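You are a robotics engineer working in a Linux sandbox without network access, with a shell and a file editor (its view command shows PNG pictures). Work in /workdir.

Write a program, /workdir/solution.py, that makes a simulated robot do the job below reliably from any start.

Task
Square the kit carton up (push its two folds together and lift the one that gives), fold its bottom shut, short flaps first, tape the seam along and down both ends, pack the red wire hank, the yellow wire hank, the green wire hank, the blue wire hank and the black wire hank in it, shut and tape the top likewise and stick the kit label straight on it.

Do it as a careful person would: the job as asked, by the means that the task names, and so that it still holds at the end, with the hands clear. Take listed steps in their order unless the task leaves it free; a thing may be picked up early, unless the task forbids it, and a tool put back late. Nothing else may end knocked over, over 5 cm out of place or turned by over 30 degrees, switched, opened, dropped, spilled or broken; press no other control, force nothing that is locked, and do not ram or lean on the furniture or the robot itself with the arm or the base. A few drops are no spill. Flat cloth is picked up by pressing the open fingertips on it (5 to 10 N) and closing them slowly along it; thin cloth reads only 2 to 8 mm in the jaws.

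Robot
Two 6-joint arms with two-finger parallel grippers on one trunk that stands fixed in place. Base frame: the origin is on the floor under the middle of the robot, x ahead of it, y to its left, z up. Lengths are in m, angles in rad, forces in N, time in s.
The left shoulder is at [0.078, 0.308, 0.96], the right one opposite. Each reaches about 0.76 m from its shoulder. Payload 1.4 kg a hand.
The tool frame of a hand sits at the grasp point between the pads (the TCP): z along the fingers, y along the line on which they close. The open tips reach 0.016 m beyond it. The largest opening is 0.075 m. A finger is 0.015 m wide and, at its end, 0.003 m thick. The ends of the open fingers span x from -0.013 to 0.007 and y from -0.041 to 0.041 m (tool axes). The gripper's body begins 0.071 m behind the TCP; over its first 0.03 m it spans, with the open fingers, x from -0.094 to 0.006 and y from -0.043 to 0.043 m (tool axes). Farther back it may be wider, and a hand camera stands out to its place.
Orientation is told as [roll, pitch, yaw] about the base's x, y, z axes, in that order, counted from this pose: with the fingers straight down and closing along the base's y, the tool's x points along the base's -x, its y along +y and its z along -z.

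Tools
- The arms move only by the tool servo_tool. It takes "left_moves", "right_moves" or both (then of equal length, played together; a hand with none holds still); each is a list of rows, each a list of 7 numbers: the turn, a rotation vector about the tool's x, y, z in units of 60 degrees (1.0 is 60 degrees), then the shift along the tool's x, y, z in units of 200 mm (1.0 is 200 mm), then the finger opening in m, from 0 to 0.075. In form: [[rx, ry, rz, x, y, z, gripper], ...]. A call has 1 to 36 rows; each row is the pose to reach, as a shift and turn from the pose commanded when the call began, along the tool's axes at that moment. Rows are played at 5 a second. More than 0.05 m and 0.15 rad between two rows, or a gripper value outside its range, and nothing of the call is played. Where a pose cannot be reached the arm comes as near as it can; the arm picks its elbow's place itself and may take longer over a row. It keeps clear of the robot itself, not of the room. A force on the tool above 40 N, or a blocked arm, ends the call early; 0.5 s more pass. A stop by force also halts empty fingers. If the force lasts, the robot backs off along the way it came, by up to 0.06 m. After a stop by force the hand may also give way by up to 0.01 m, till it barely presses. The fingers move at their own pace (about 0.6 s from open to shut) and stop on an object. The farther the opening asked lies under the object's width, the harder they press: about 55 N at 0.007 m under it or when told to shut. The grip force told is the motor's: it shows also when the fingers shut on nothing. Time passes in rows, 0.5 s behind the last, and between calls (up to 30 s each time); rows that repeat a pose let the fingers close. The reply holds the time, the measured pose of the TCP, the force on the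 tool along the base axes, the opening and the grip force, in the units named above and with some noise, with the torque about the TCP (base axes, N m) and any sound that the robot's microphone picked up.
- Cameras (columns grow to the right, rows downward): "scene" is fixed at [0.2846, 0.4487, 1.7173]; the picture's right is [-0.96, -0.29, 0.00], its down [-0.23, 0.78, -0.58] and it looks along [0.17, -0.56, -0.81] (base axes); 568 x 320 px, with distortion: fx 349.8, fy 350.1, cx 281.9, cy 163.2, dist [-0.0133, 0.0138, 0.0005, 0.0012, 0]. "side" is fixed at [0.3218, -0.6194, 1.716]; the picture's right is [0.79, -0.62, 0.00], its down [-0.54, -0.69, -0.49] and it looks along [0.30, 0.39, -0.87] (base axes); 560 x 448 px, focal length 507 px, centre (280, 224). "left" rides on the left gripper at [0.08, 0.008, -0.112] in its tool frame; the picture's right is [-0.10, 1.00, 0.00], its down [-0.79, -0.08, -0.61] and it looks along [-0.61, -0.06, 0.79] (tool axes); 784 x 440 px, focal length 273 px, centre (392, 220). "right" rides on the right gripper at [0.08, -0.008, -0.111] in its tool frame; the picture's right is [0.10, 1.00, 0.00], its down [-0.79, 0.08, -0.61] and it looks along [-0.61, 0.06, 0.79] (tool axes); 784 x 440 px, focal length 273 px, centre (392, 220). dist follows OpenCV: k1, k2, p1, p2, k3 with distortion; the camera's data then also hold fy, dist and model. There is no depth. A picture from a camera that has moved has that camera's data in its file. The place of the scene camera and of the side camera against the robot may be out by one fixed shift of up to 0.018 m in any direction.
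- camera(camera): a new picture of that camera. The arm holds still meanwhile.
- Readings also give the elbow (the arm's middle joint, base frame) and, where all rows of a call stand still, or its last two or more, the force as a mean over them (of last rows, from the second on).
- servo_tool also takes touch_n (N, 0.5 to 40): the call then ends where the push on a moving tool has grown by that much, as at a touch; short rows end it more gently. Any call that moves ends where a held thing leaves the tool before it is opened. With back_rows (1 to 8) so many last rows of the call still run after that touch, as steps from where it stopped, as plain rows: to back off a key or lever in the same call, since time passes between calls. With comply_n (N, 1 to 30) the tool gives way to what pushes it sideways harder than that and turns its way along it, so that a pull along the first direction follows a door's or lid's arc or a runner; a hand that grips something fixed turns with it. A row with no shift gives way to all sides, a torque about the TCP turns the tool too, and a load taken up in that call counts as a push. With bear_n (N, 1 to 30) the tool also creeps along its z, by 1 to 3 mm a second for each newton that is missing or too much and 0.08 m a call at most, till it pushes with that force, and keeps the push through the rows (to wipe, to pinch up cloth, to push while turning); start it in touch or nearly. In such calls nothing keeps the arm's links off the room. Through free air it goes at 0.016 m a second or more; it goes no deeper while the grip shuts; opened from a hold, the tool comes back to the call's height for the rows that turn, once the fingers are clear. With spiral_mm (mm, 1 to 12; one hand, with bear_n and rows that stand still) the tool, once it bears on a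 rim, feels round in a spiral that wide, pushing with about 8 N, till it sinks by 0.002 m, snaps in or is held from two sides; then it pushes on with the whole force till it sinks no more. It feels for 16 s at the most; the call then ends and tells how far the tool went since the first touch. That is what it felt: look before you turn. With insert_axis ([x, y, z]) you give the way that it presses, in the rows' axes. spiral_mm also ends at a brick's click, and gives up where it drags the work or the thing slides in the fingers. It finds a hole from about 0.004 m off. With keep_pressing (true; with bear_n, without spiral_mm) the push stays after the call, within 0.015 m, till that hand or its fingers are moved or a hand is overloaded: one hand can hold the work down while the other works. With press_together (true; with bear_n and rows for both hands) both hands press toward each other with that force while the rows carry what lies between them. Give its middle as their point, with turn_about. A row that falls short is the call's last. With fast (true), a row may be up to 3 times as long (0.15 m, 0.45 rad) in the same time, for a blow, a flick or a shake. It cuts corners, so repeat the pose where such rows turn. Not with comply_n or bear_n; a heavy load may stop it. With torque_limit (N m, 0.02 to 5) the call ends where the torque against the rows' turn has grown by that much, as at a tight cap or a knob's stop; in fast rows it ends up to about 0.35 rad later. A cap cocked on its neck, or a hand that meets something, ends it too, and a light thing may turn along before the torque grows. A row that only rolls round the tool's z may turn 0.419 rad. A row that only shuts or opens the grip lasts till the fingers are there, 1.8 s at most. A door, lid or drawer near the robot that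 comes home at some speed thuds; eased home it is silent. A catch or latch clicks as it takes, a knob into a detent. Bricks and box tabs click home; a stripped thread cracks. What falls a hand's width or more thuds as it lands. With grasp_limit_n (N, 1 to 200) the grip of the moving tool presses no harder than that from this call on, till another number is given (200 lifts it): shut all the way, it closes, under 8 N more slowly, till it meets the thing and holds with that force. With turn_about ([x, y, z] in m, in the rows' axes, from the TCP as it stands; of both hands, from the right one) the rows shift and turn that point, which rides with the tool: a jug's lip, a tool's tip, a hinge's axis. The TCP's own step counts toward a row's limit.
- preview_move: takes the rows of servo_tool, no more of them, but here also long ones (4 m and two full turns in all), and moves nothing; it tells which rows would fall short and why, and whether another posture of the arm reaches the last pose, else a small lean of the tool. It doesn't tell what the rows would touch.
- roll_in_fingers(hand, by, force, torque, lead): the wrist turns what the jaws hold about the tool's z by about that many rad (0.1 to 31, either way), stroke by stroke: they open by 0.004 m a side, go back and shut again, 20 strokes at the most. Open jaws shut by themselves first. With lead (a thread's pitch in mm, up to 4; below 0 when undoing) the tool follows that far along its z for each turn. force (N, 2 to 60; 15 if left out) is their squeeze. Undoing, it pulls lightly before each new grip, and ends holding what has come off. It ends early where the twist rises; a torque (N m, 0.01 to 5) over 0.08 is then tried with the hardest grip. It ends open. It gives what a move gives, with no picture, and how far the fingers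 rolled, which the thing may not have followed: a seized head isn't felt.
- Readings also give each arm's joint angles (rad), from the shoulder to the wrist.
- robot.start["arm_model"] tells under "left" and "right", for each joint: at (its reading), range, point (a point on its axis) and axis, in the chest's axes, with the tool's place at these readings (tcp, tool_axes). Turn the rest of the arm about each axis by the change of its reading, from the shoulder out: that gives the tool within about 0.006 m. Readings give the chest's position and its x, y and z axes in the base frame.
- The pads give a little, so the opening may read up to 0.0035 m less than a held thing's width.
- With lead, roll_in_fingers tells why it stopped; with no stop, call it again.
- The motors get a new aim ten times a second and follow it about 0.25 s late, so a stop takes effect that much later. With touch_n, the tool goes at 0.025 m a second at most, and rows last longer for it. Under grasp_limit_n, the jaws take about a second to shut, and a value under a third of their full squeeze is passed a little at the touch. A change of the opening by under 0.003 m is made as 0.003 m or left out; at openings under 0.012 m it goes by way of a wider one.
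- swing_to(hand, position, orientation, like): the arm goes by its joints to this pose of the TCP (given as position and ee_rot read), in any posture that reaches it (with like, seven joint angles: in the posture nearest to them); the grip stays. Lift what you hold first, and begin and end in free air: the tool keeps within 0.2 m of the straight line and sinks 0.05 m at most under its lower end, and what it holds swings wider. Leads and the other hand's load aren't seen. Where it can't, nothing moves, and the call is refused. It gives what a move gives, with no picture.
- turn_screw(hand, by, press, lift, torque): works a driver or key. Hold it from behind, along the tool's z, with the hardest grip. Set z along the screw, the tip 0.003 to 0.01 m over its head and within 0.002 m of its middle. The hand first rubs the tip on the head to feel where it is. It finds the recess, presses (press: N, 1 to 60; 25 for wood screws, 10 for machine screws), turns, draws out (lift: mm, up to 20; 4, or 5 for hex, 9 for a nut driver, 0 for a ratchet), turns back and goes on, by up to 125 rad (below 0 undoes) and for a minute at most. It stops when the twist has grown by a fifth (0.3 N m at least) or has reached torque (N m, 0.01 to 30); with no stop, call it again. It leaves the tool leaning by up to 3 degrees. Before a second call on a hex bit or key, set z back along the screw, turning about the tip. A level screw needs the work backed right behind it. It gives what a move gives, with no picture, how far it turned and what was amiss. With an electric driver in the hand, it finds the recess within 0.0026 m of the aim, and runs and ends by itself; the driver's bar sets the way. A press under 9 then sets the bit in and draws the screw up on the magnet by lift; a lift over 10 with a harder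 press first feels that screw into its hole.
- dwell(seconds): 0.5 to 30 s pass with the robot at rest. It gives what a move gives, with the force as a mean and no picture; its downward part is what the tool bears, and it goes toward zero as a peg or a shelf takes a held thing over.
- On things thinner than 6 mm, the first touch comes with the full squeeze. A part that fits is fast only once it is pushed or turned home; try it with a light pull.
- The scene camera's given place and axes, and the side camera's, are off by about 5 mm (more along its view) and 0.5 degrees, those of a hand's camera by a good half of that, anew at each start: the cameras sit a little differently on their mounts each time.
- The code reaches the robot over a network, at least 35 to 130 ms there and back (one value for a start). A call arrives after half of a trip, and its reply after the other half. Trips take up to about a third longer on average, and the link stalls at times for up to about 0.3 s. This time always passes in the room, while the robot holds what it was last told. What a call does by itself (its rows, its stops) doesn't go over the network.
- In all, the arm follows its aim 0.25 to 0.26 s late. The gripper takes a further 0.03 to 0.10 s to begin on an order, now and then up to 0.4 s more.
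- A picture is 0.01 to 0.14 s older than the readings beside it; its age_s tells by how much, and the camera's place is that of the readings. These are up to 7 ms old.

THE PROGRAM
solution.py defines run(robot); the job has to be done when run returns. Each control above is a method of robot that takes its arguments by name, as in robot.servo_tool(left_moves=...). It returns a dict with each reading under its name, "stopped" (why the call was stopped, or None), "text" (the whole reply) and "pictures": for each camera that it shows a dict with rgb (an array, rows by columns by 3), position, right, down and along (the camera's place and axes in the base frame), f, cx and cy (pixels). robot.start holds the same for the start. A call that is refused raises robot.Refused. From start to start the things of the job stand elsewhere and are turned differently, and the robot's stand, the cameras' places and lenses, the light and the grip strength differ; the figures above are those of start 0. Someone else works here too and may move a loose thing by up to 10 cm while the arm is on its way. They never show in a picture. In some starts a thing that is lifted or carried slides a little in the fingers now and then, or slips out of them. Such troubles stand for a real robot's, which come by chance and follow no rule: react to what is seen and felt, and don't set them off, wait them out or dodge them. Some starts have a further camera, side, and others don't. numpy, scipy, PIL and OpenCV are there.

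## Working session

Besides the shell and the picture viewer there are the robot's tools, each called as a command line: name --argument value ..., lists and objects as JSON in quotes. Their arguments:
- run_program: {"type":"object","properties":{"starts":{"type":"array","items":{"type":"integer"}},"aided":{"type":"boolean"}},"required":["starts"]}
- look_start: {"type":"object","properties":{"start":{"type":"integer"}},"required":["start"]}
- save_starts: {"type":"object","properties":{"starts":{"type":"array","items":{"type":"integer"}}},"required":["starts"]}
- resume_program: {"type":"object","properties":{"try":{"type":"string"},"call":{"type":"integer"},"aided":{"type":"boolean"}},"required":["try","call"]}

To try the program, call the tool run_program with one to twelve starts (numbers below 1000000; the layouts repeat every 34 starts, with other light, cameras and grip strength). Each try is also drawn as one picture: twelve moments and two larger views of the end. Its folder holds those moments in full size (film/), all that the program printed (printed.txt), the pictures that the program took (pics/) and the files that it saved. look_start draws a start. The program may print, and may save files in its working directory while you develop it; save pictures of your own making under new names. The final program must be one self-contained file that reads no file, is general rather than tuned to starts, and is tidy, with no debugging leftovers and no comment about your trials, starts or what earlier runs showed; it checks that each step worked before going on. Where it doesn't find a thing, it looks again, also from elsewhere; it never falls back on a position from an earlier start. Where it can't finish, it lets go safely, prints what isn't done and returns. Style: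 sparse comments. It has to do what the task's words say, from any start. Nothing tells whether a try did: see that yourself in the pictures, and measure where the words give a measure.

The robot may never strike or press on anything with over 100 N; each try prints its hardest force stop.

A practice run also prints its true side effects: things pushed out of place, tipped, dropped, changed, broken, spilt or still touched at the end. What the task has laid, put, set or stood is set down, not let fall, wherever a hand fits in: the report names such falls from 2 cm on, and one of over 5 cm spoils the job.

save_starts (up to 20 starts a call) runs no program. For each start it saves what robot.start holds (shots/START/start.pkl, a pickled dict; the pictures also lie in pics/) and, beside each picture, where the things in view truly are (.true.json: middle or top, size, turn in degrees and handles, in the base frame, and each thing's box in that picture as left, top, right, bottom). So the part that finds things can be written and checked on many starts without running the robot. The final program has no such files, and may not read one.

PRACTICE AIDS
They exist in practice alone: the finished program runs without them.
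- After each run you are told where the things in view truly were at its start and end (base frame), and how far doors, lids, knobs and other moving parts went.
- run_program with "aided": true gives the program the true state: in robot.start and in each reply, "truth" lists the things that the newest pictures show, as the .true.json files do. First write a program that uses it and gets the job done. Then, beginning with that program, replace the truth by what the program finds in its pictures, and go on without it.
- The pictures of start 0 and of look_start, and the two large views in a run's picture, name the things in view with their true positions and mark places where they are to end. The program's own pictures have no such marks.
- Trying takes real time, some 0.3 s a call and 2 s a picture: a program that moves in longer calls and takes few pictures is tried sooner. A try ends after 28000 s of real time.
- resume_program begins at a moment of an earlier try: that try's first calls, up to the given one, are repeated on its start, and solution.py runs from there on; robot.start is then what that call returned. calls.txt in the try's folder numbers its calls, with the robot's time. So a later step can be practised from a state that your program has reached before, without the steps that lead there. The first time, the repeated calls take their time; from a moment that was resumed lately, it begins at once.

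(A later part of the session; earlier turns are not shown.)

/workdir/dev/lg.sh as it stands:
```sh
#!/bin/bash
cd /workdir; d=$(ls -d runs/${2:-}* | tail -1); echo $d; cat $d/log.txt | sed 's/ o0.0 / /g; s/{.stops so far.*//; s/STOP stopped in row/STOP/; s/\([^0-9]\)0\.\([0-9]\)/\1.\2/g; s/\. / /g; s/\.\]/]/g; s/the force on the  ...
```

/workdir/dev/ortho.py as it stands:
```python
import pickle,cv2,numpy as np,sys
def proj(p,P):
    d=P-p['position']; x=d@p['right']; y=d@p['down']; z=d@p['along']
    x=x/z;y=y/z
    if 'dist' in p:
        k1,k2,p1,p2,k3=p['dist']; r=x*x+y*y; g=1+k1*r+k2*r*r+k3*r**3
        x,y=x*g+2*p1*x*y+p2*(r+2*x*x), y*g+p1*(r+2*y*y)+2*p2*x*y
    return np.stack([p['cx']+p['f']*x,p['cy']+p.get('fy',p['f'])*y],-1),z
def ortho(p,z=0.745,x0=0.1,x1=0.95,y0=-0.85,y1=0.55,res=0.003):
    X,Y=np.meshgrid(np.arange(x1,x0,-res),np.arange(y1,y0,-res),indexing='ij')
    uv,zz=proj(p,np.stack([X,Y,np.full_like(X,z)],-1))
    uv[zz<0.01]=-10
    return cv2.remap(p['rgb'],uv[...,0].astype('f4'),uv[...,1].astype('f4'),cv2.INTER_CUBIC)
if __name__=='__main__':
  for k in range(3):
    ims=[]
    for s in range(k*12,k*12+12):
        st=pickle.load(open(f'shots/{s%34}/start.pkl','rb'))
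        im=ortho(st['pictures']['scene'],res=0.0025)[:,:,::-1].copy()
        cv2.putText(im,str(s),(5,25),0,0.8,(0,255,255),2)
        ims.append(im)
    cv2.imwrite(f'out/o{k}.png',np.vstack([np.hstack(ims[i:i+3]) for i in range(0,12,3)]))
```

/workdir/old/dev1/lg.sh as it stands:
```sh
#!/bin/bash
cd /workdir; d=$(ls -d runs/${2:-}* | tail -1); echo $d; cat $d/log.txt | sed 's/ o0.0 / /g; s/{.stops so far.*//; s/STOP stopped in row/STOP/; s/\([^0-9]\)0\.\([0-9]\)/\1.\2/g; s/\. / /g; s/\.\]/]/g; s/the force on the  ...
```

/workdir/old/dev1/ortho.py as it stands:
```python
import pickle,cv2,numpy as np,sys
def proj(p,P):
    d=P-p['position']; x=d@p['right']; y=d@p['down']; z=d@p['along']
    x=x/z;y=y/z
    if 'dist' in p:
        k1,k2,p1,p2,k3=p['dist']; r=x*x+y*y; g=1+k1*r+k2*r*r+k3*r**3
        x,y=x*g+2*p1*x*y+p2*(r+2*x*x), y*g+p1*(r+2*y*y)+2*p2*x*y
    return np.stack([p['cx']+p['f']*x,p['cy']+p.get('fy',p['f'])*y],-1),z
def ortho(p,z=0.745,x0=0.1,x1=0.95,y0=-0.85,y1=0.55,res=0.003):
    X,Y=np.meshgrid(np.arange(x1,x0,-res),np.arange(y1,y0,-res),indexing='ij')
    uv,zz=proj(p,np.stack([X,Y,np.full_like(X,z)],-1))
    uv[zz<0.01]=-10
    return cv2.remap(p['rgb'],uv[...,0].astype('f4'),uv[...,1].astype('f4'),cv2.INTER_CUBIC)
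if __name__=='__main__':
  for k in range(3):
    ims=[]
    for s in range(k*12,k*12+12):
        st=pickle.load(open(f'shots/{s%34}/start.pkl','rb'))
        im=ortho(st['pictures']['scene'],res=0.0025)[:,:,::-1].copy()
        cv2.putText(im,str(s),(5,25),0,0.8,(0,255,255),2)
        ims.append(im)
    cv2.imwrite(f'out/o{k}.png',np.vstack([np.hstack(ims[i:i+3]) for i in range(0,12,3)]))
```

```bash
cd /workdir; H=400 dev/lg.sh 170 | grep -v "_gun" | sed -n '8,200p'; python dev/crop.py 072 0.45 -0.14 0.85 0.16 4 190-240
```

```text
#169 t281.8 fold_long:372  L[.392 -.14 .912] F[-0 5 17] e[8 4 -4][0 0 2]  | FBF=85 KTF=-1 LW=92 RW=92 C[.444, -.067, .856] yaw-180.0 tilt90
#170 t284.0 fold_long:374  R[.442 -.289 1.018] F[-10 4 -5] o.0747 e[2 -2 0][0 0 0]  | KTF=2 C[.444, -.07, .856] yaw-180.0 tilt90
carton inverted [ .446 -.142] [-2 93 90 92 90 87] 76 [.09 .04]
== tape
#181 t302.8 tape:424  R[.512 -.14 1.133] F[12 -3 -0] e[-2 3 3][0 -1 1]
#182 t304.9 tape:425  R[.553 -.143 1.053] F[-15 3 -9] e[1 1 -5][1 1 0]
#183 t305.9 tape:426  R[.553 -.144 1.058] F[-0 2 -9] e[0 0 0][0 0 0]
#184 t306.9 brace:423  L[.396 -.143 .912] F[-4 3 13] e[11 2 -3][-1 -1 2]
#185 t309.1 roll:418  R[.534 -.141 1.06 ] F[15 -2 -2] e[-1 2 2][0 0 0] {'heard': 'rip'}
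roller .111 .003 -.058
#186 t313.0 roll:418  R[.485 -.143 1.128] F[12 -4 2] e[0 0 4][0 0 0] {'heard': 'rip'}
roller .091 -.0 .016
#187 t315.0 roll:418  R[.444 -.143 1.112] F[9 -4 7] e[-4 -2 1][0 1 -1] {'heard': 'rip'}  | FBF=89
roller .053 -.006 .0
#188 t317.0 roll:418  R[.407 -.14 1.108] F[6 -5 7] e[-1 -4 1][-1 1 -1] {'heard': 'rip'}
roller .028 -.006 -.0
#189 t320.9 tape:436  L[.38 -.076 .913] F[-1 0 15] e[-1 2 -3][0 0 -1]  | C[.444, -.068, .856] yaw-180.0 tilt90
#190 t323.9 roll:418  R[.327 -.132 1.096] F[5 -2 6] e[0 -1 0][0 0 -1] {'heard': 'rip, rip'}
roller -.026 .002 -.0
#191 t326.7 roll:418  R[.253 -.129 1.079] F[4 -4 5] e[0 0 -2][0 1 0] {'heard': 'rip, rip'}
roller -.077 .005 -.003
#192 t329.3 roll:418  R[.18 -.126 1.067] F[3 -3 -2] e[-9 3 -7][1 4 1] {'heard': 'rip'}
roller -.148 .009 -.014
#193 t330.4 brace:423  L[.377 -.077 .912] F[2 1 15] e[-4 0 -3][-1 0 -1]
#194 t334.2 roll:418  R[.205 -.136 .981] F[-3 2 2] e[1 -2 -6][-1 1 -1] {'heard': 'rip'}
roller -.114 -.01 -.093
#195 t336.4 roll:418  R[.235 -.125 1.021] F[-11 2 -8] e[-5 4 10][2 -2 2]  | C[.446, -.066, .856] yaw-178.0 tilt90
roller -.112 .016 -.072
#196 t339.0 tape:447  R[.242 -.137 1.14 ] F[-4 6 -8] e[-1 1 3][0 -1 1] {'heard': 'snap'}
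#197 t341.9 tape:448  L[.387 .048 1.04 ] F[0 -1 -4] e[1 -1 1][0 0 0]  | C[.445, -.064, .856] yaw-178.0 tilt90
== snap
== tip_over
#209 t362.9 through:459  L[.385 .004 .963] F[1 -0 5] e[1 0 -1][0 0 0] R[.373 -.282 .964] F[6 -5 1] e[0 1 0][0 0 0]
carton inverted [ .45  -.139] [ 2 90 90 88 90 87] 103 [0   .11]
#213 t365.3 through:459  L[.377 -.037 .848] F[2 -0 3] e[-2 1 -4][0 1 0] R[.383 -.245 .849] F[1 -2 4] e[-3 0 -3][0 1 0]
#214 t366.3 tip_over:467  L[.38 -.037 .85 ] F[8 -4 -4] e[1 1 -2][0 0 0] R[.385 -.246 .85 ] F[0 -2 -6] e[-1 -1 -2][0 0 0]
#215 t368.5 through:459  L[.379 -.057 .851] F[-8 16 2] e[0 1 -1][0 0 0] R[.384 -.226 .85 ] F[6 -11 -1] e[-2 -1 -3][0 1 0]  | C[.444, -.066, .856] yaw-177.0 tilt90
#216 t373.0 through:459  L[.442 -.055 .952] F[-13 13 -5] e[-8 1 -16][2 2 -1] R[.459 -.223 .969] F[-9 -6 -1] e[2 0 1][0 0 0]  | C[.449, -.073, .868] yaw28.0 tilt85
#217 t375.6 through:459  L[.448 -.054 .919] F[12 5 2] e[12 2 11][-1 -2 1] R[.441 -.224 .91 ] F[9 -10 1] e[-1 0 2][-1 0 0]  | C[.468, -.07, .844] yaw85.0 tilt88
#218 t378.5 through:459  L[.433 .004 .998] F[-1 -1 -6] e[-1 0 0][0 0 0] R[.445 -.284 .999] F[-9 5 -4] e[1 -1 0][0 0 0]
== set_upright
carton on end [ .464 -.144] [86 91 -2  1  0  1] 88 [0   .13]
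#222 t384.0 set_upright:487  L[.3 .3 .998] F[8 -2 4] e[0 0 -2][0 0 0] R[.317 -.21 1.006] F[4 2 5] o.0499 e[0 1 1][0 0 0]
#223 t385.4 set_upright:488  R[.321 -.152 .963] F[-0 -1 4] o.0499 e[-1 -1 -3][-1 1 0]
#224 t386.4 set_upright:489  R[.323 -.152 .967] F[-2 -7 -1] o.0499 e[1 -1 2][0 0 -1]
#225 t387.7 set_upright:490  R[.368 -.147 .944] F[-6 -3 1] o.0499 e[1 -1 -1][0 0 0]
#226 t389.5 set_upright:491  R[.38 -.139 .97 ] F[-2 -1 4] o.0026 e[13 7 25][2 -5 0]  | RTF=-15 C[.474, -.065, .849] yaw5.0 tilt89
#227 t393.9 set_upright:495  R[.519 -.213 .964] F[-14 -3 -6] o.0026 e[1 -2 -3][0 0 0]  | RTF=-8 C[.515, -.089, .848] yaw-46.0 tilt88
#228 t396.4 set_upright:496  R[.515 -.212 .886] F[13 2 5] o.0026 e[-4 -1 -1][0 1 0]  | RTF=1 C[.506, -.081, .787] yaw-46.0 tilt88
#229 t398.4 set_upright:497  R[.515 -.211 .886] F[0 0 0] o.0396 e[-4 -1 -1][0 1 0]  | RTF=-3 C[.505, -.08, .788] yaw-46.0 tilt90
#230 t399.6 set_upright:498  R[.52 -.211 .945] F[-16 -5 -6] o.0396 e[1 -1 -2][0 0 0]
== snap
```

View /workdir/out/a.png

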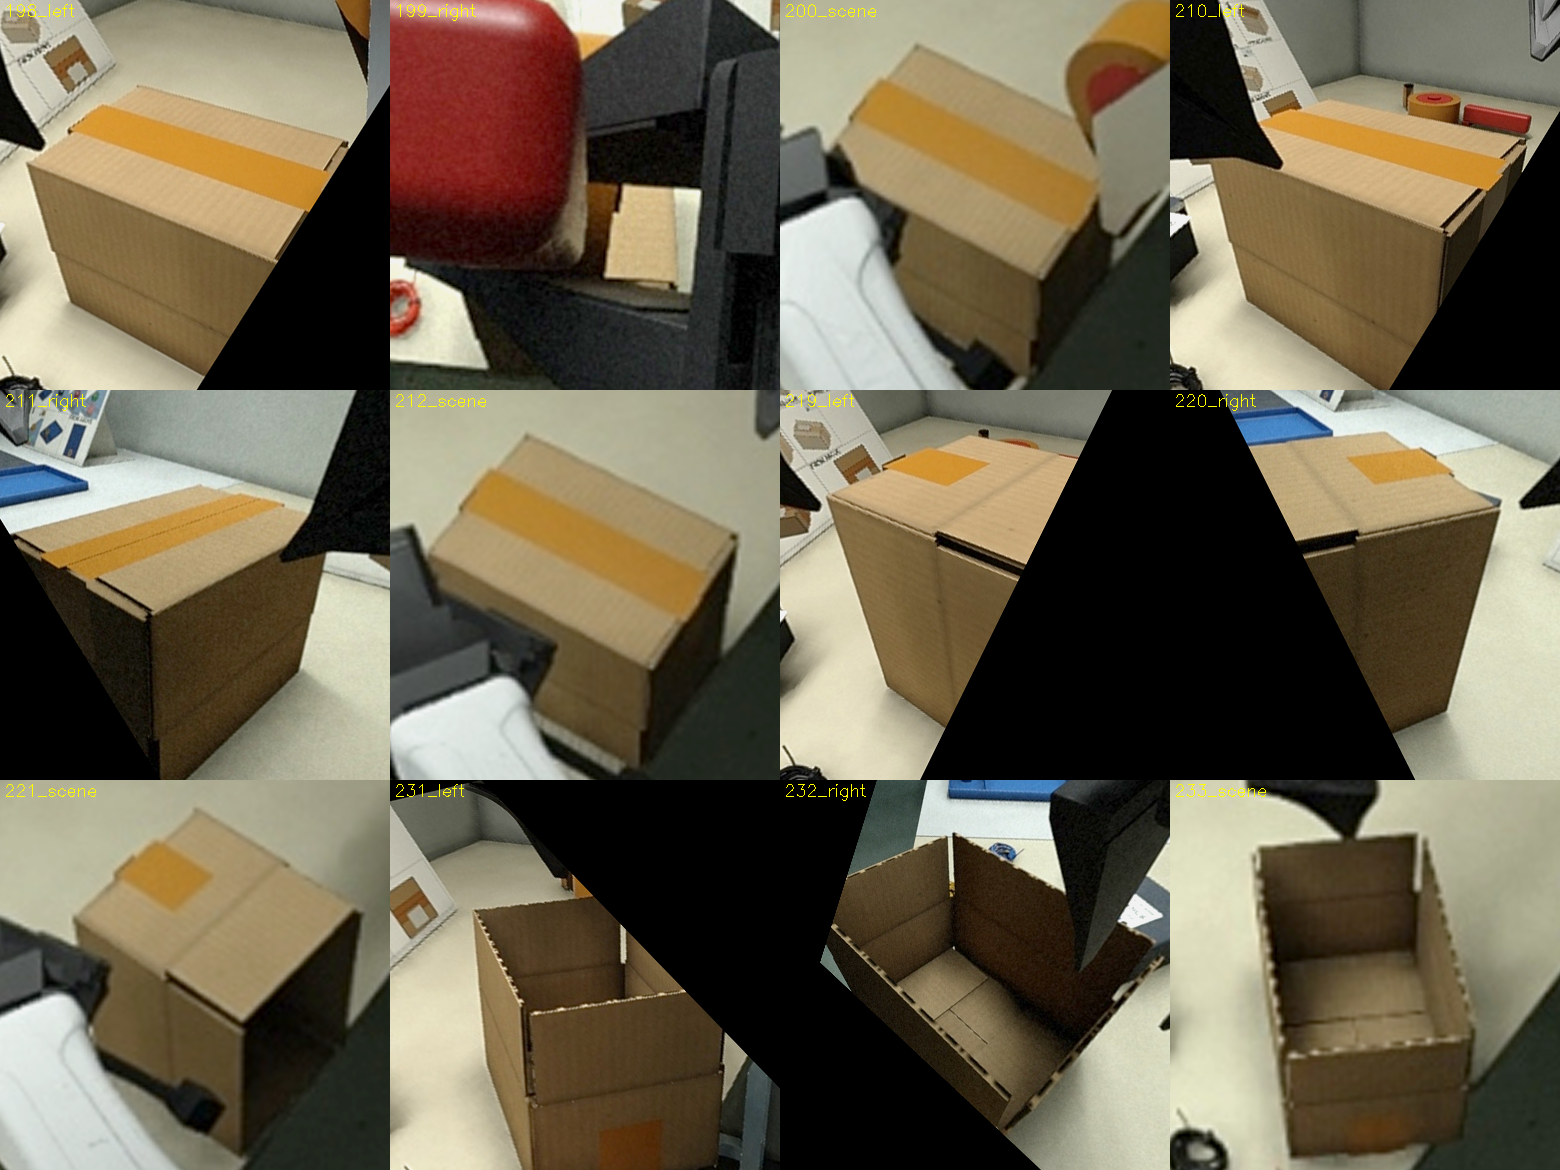

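```bash
cd /workdir && wc -l src/*.py && cat src/kin.py src/motion.py
```

```text
  499 src/job.py
  163 src/kin.py
  176 src/motion.py
  531 src/see.py
 1369 total
import cv2
import numpy as np
from scipy.spatial.transform import Rotation

X, Y, Z = np.eye(3)
LEVEL = X + Y
DOWN = np.diag([-1.0, 1.0, -1.0])
TABLE = 0.74
rad = np.radians


class Failed(Exception):
    pass


def vec(*a):
    return np.array(a, float)


def norm(v):
    return float(np.linalg.norm(v))


def unit(v):
    return np.asarray(v, float) / (norm(v) + 1e-12)


def wrap(a, period=2 * np.pi):
    return (a + period / 2) % period - period / 2


def az(angle):
    return vec(np.cos(angle), np.sin(angle), 0)


def heading(v):
    return float(np.arctan2(v[1], v[0]))


def at_height(p, z):
    return vec(p[0], p[1], z)


def cross(a, b):
    return vec(a[1] * b[2] - a[2] * b[1], a[2] * b[0] - a[0] * b[2], a[0] * b[1] - a[1] * b[0])


def exp_rot(rv):
    return cv2.Rodrigues(np.asarray(rv, float))[0]


def log_rot(R):
    return Rotation.from_matrix(R).as_rotvec()


def turn(axis, angle):
    return exp_rot(unit(axis) * angle)


def from_rpy(rpy):
    return Rotation.from_euler('xyz', rpy).as_matrix() @ DOWN


def to_rpy(R):
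    return Rotation.from_matrix(R @ DOWN).as_euler('xyz')


def tool_axes(z, y=None, x=None):
    z = unit(z)
    if y is None:
        y = cross(z, x)
    y = unit(y - z * np.dot(y, z))
    return np.column_stack([cross(y, z), y, z])


def leaning(toward, degrees):
    """Finger direction: down, tipped toward a level direction."""
    return toward * np.sin(rad(degrees)) - Z * np.cos(rad(degrees))


SIDES = {'left': 1, 'right': -1}
UPPER, FORE, FORE_BEND, WRIST = 0.264, 0.25224, 0.24017, 0.074
WRIST_TO_TCP = vec(0.044, 0.0, 0.1663)
Q_LOW = vec(-2.58, -1.536, 0.035, -1.536, -1.536, -2.06)
Q_HIGH = vec(2.58, 2.059, 3.054, 1.536, 1.536, 2.06)
FLEX = vec(0, 0.027, 0, 0.055, 0.08, 0)


def levers(q):
    """The lever of the hand's weight about each joint."""
    pitch = q[1] + q[2] + q[3]
    wrist = (WRIST + 0.06 * np.cos(q[4])) * np.sin(pitch) + 0.012 * np.cos(pitch)
    elbow = wrist + FORE * np.sin(q[1] + q[2] - FORE_BEND)
    return vec(0, elbow + UPPER * np.sin(q[1]), elbow, wrist, 0.06 * np.sin(q[4]) * np.cos(pitch), 0)


class Arm:
    """Kinematics in the motors' angles: as read, or with errors (six joint offsets and a shift) as they truly are."""

    def __init__(self, side, errors=None):
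        self.base, self.offset, self.flex = vec(0.06, 0.3 * SIDES[side], 0.96), np.zeros(6), 0
        if errors is not None:
            self.offset, self.flex = errors[:6] - 0.25 * FLEX * np.eye(6)[1], FLEX
            self.base = self.base + errors[6:] + errors[3] * vec(0.24, 0, -0.044) + errors[4] * 0.13 * Y

    def true(self, q):
        return q + self.offset + self.flex * levers(q)

    def chain(self, q):
        """Shoulder, elbow, two wrist points, the TCP and the tool's axes."""
        q = self.true(q)
        out = az(q[0])
        pts = [self.base + 0.02 * out]
        pitch = q[1] + q[2] + q[3]
        for length, a in ((UPPER, q[1]), (FORE, q[1] + q[2] - FORE_BEND), (WRIST, pitch)):
            pts.append(pts[-1] + length * (np.sin(a) * out + np.cos(a) * Z))
        R = exp_rot(Z * q[0]) @ exp_rot(Y * pitch) @ exp_rot(X * q[4]) @ exp_rot(Z * q[5])
        return pts + [pts[-1] + R @ WRIST_TO_TCP], R

    def tcp(self, q):
        pts, R = self.chain(q)
        return pts[4], R

    def ik(self, p, R):
        """Joint angles and their least distance from a limit (below 0: out of reach)."""
        w = p - R @ WRIST_TO_TCP - self.base
        yaw = heading(w)
        M = exp_rot(-Z * yaw) @ R
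        pitch = np.arctan2(M[0, 2], M[2, 2]) % (2 * np.pi)
        r = np.hypot(w[0], w[1]) - 0.02 - WRIST * np.sin(pitch)
        h = w[2] - WRIST * np.cos(pitch)
        d = np.hypot(r, h)
        bend = np.arccos(min(max((d * d - UPPER ** 2 - FORE ** 2) / (2 * UPPER * FORE), -1), 1))
        q1 = np.arctan2(r, h) - np.arctan2(FORE * np.sin(bend), UPPER + FORE * np.cos(bend))
        q2 = bend + FORE_BEND
        q = vec(yaw, q1, q2, wrap(pitch - q1 - q2), -np.arcsin(min(max(M[1, 2], -1), 1)),
                np.arctan2(M[1, 0], M[1, 1])) - self.offset
        q -= self.flex * levers(q)
        return q, min((q - Q_LOW).min(), (Q_HIGH - q).min(), 8 * (UPPER + FORE - d))

    def outward(self, p):
        return unit((p - self.base) * LEVEL)

    def eased(self, p, R, most=0.45, spare=0.03):
        """R, pitched outward just as far as the arm needs to reach p."""
        across = cross(Z, self.outward(p))
        best, best_margin = R, self.ik(p, R)[1]
        for angle in np.arange(0.02, most, 0.02):
            if best_margin >= spare:
                break
            pitched = turn(across, -angle) @ R
            margin = self.ik(p, pitched)[1]
            if margin > best_margin + 0.005:
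                best, best_margin = pitched, margin
        return best

    def jacobian(self, q):
        pts, R = self.chain(q)
        q = self.true(q)
        across = cross(Z, az(q[0]))
        axes = [Z, across, across, across, (R @ turn(Z, -q[5]))[:, 0], R[:, 2]]
        pivots = [self.base, *pts[:4], pts[3]]
        return np.array([[*cross(a, pts[4] - c), *a] for a, c in zip(axes, pivots)]).T
from kin import *

DRY_FRICTION = vec(0.006, -0.004, 0.019, 0.020, 0.0175, 0.017)
LOAD_FRICTION = vec(0, 0.08, 0, 0.09, 0.07, 0)
BIAS = vec(0, -0.001, -0.004, 0, 0, 0)
STIFFNESS = vec(80, 80, 80, 10, 10, 10)
OPEN = 0.075


class Hand:
    """One arm: its goal (p, R, g), the joint command that makes up for friction and load, and the readings."""

    def __init__(self, side, reply):
        self.side, self.sign = side, SIDES[side]
        self.told, self.arm = Arm(side), Arm(side)
        self.g, self.weight = OPEN, None
        self.read(reply)
        self.resync()
        self.exact = True

    def read(self, reply):
        s = self.side
        self.q = self.told.ik(vec(*reply[s + '_position']), from_rpy(reply[s + '_ee_rot']))[0]
        self.pos, self.rot = self.arm.tcp(self.q)
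        self.force = vec(*reply.get(s + '_mean force', reply[s + '_wrist_force']))
        self.opening = reply[s + '_opening']

    def resync(self):
        self.p, self.R = self.pos, self.rot
        self.goal, self.command = self.q.copy(), self.q.copy()
        self.slack, self.push = np.zeros((2, 6))
        self.exact = False

    def calibrate(self, errors):
        self.arm = Arm(self.side, errors)
        self.p, self.R = self.arm.tcp(self.goal)
        self.pos, self.rot = self.arm.tcp(self.q)

    def friction(self, q):
        """How far each joint stays behind its command."""
        return DRY_FRICTION + LOAD_FRICTION * np.abs(levers(q)) * (1.2 if self.weight else 1)

    def sag(self, q, push=np.zeros(6)):
        """Joint offsets that carry what the hand holds and give a push at the TCP."""
        if self.weight:
            newtons, centre = self.weight
            push = push + np.r_[newtons * Z, cross(self.arm.tcp(q)[1] @ centre, newtons * Z)]
        return self.arm.jacobian(q).T @ push / STIFFNESS + BIAS


def blend(a, b, t):
    return a[0] + (b[0] - a[0]) * t, a[1] @ exp_rot(log_rot(a[1].T @ b[1]) * t), b[2], a[3] + (b[3] - a[3]) * t


def steps_between(a, b, step, swing):
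    return max(norm(b[0] - a[0]) / step, norm(log_rot(a[1].T @ b[1])) / swing)


class Rig:
    def __init__(self, robot):
        self.robot = robot
        self.left, self.right = self.hands = Hand('left', robot.start), Hand('right', robot.start)
        self.heard = ''

    def call(self, name, **args):
        reply = getattr(self.robot, name)(**args)
        if 'left_position' in reply:
            self.left.read(reply)
            self.right.read(reply)
        self.heard += str(reply.get('heard', ''))
        return reply

    def play(self, plans, **options):
        """plans: {hand: [(joint command, opening), ...]}. True if all of it was played."""
        rows = {h: [] for h in plans}
        last = {h: h.command for h in plans}
        for i in range(len(next(iter(plans.values())))):
            aim = {h: np.clip(plan[i][0], Q_LOW + 0.01, Q_HIGH - 0.01) for h, plan in plans.items()}
            n = int(max(steps_between(h.told.tcp(last[h]), h.told.tcp(aim[h]), 0.046, 0.14) for h in plans)) + 1
            for h in plans:
                rows[h] += [(last[h] + (aim[h] - last[h]) * (k + 1) / n, plans[h][i][1]) for k in range(n)]
            last = aim
        total = len(next(iter(rows.values())))
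        size = int(np.ceil(total / np.ceil(total / 36)))
        for first in range(0, total, size):
            moves = {}
            for h in plans:
                p0, R0 = h.told.tcp(h.command)
                poses = [(*h.told.tcp(q), g) for q, g in rows[h][first:first + size]]
                moves[h.side + '_moves'] = [np.r_[log_rot(R0.T @ R) * 3 / np.pi, R0.T @ (p - p0) * 5, g].tolist()
                                            for p, R, g in poses]
            reply = self.call('servo_tool', **moves, **options)
            for h in plans:
                h.command, h.g = rows[h][first:first + size][-1]
            if reply['stopped'] or 'out of reach' in reply['text']:
                for h in self.hands if reply['stopped'] else plans:
                    h.resync()
                    if not reply['stopped']:
                        self.swing(h, h.pos, h.rot)
                return False
        return True

    def move(self, paths, step=0.03, swing=0.12, hold=1, **options):
        """paths: {hand: [(p, R, g[, push]), ...]}, played together; None keeps a value."""
        poses = {h: [(h.p, h.R, h.g, h.push)] for h in paths}
        for i in range(max(map(len, paths.values()))):
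            legs = {}
            for h, path in paths.items():
                a = poses[h][-1]
                b = path[i] if i < len(path) else a
                push = np.r_[b[3], np.zeros(6)][:6] if len(b) > 3 and b[3] is not None else np.zeros(6)
                legs[h] = a, (*(old if new is None else new for old, new in zip(a[:3], b)), push)
            n = max(1, int(np.ceil(max(steps_between(a, b, step, swing) for a, b in legs.values()) - 1e-6)))
            for h, (a, b) in legs.items():
                poses[h] += [blend(a, b, (k + 1) / n) for k in range(n)]
        poses = {h: [(p, h.arm.eased(p, R), *rest) for p, R, *rest in v[1:]] for h, v in poses.items()}
        solved = {h: [h.arm.ik(*pose[:2]) for pose in v] for h, v in poses.items()}
        for h, v in solved.items():
            worst = int(np.argmin([margin for q, margin in v]))
            if v[worst][1] < -0.03:
                raise Failed(f'the {h.side} hand cannot reach {poses[h][worst][0].round(3)} {v[worst][0].round(2)}')
        plans = {h: [] for h in paths}
        for h, v in solved.items():
            for (q, margin), (p, R, g, push) in zip(v, poses[h]):
                friction = h.friction(q)
                h.slack = np.clip(h.slack + 6 * (q - h.goal), -friction, friction)
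                h.goal, h.p, h.R, h.push = q, p, R, push
                plans[h].append((q + h.slack + h.sag(q, push), g))
            plans[h] += plans[h][-1:] * hold
        return self.play(plans, **options)

    def travel(self, paths, **options):
        """Like move, but by the joints from waypoint to waypoint, which keeps them within their ranges."""
        dense = {h: [] for h in paths}
        last = {h: (h.p, h.R) for h in paths}
        for i in range(max(map(len, paths.values()))):
            legs = {}
            for h, path in paths.items():
                p, R, g = path[min(i, len(path) - 1)][:3]
                p, R = last[h][0] if p is None else p, last[h][1] if R is None else R
                legs[h] = h.arm.ik(*last[h])[0], h.arm.ik(p, h.arm.eased(p, R))[0], g
                last[h] = h.arm.tcp(legs[h][1])
            n = int(max(max(steps_between(h.arm.tcp(a), last[h], 0.034, 0.11), np.abs(b - a).max() / 0.2)
                        for h, (a, b, g) in legs.items())) + 1
            for h, (a, b, g) in legs.items():
                dense[h] += [(*h.arm.tcp(a + (b - a) * (k + 1) / n), g) for k in range(n)]
        return self.move(dense, step=0.045, swing=0.14, **options)

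    def go(self, hand, p=None, R=None, g=None, push=None, **options):
        return self.move({hand: [(p, R, g, push)]}, **options)

    def settle(self, *hands, tol=0.003, tries=2):
        """In free air, correct the command till the readings meet the goal."""
        for h in hands:
            if not h.exact:
                self.swing(h, h.p, h.R)
        for _ in range(tries):
            plans = {}
            for h in hands:
                if steps_between((h.pos, h.rot), (h.p, h.R), tol, 8 * tol) > 1:
                    miss, friction = h.goal - h.q, 0.9 * h.friction(h.goal)
                    lag = h.command - h.q - h.sag(h.goal)
                    h.slack = np.where(miss > 0.003, np.maximum(lag, friction),
                                       np.where(miss < -0.003, np.minimum(lag, -friction), h.slack))
                    plans[h] = [(h.goal + h.slack + h.sag(h.goal), h.g)] * 2
            if not plans:
                return
            self.play(plans)

    def swing(self, hand, p, R):
        q = hand.arm.ik(p, R)[0]
        position, axes = hand.told.tcp(q)
        reply = self.call('swing_to', hand=hand.side, position=position.tolist(), orientation=to_rpy(axes).tolist())
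        hand.resync()
        if not reply['stopped']:
            hand.p, hand.R, hand.goal, hand.command, hand.exact = p, R, q, q, True
```

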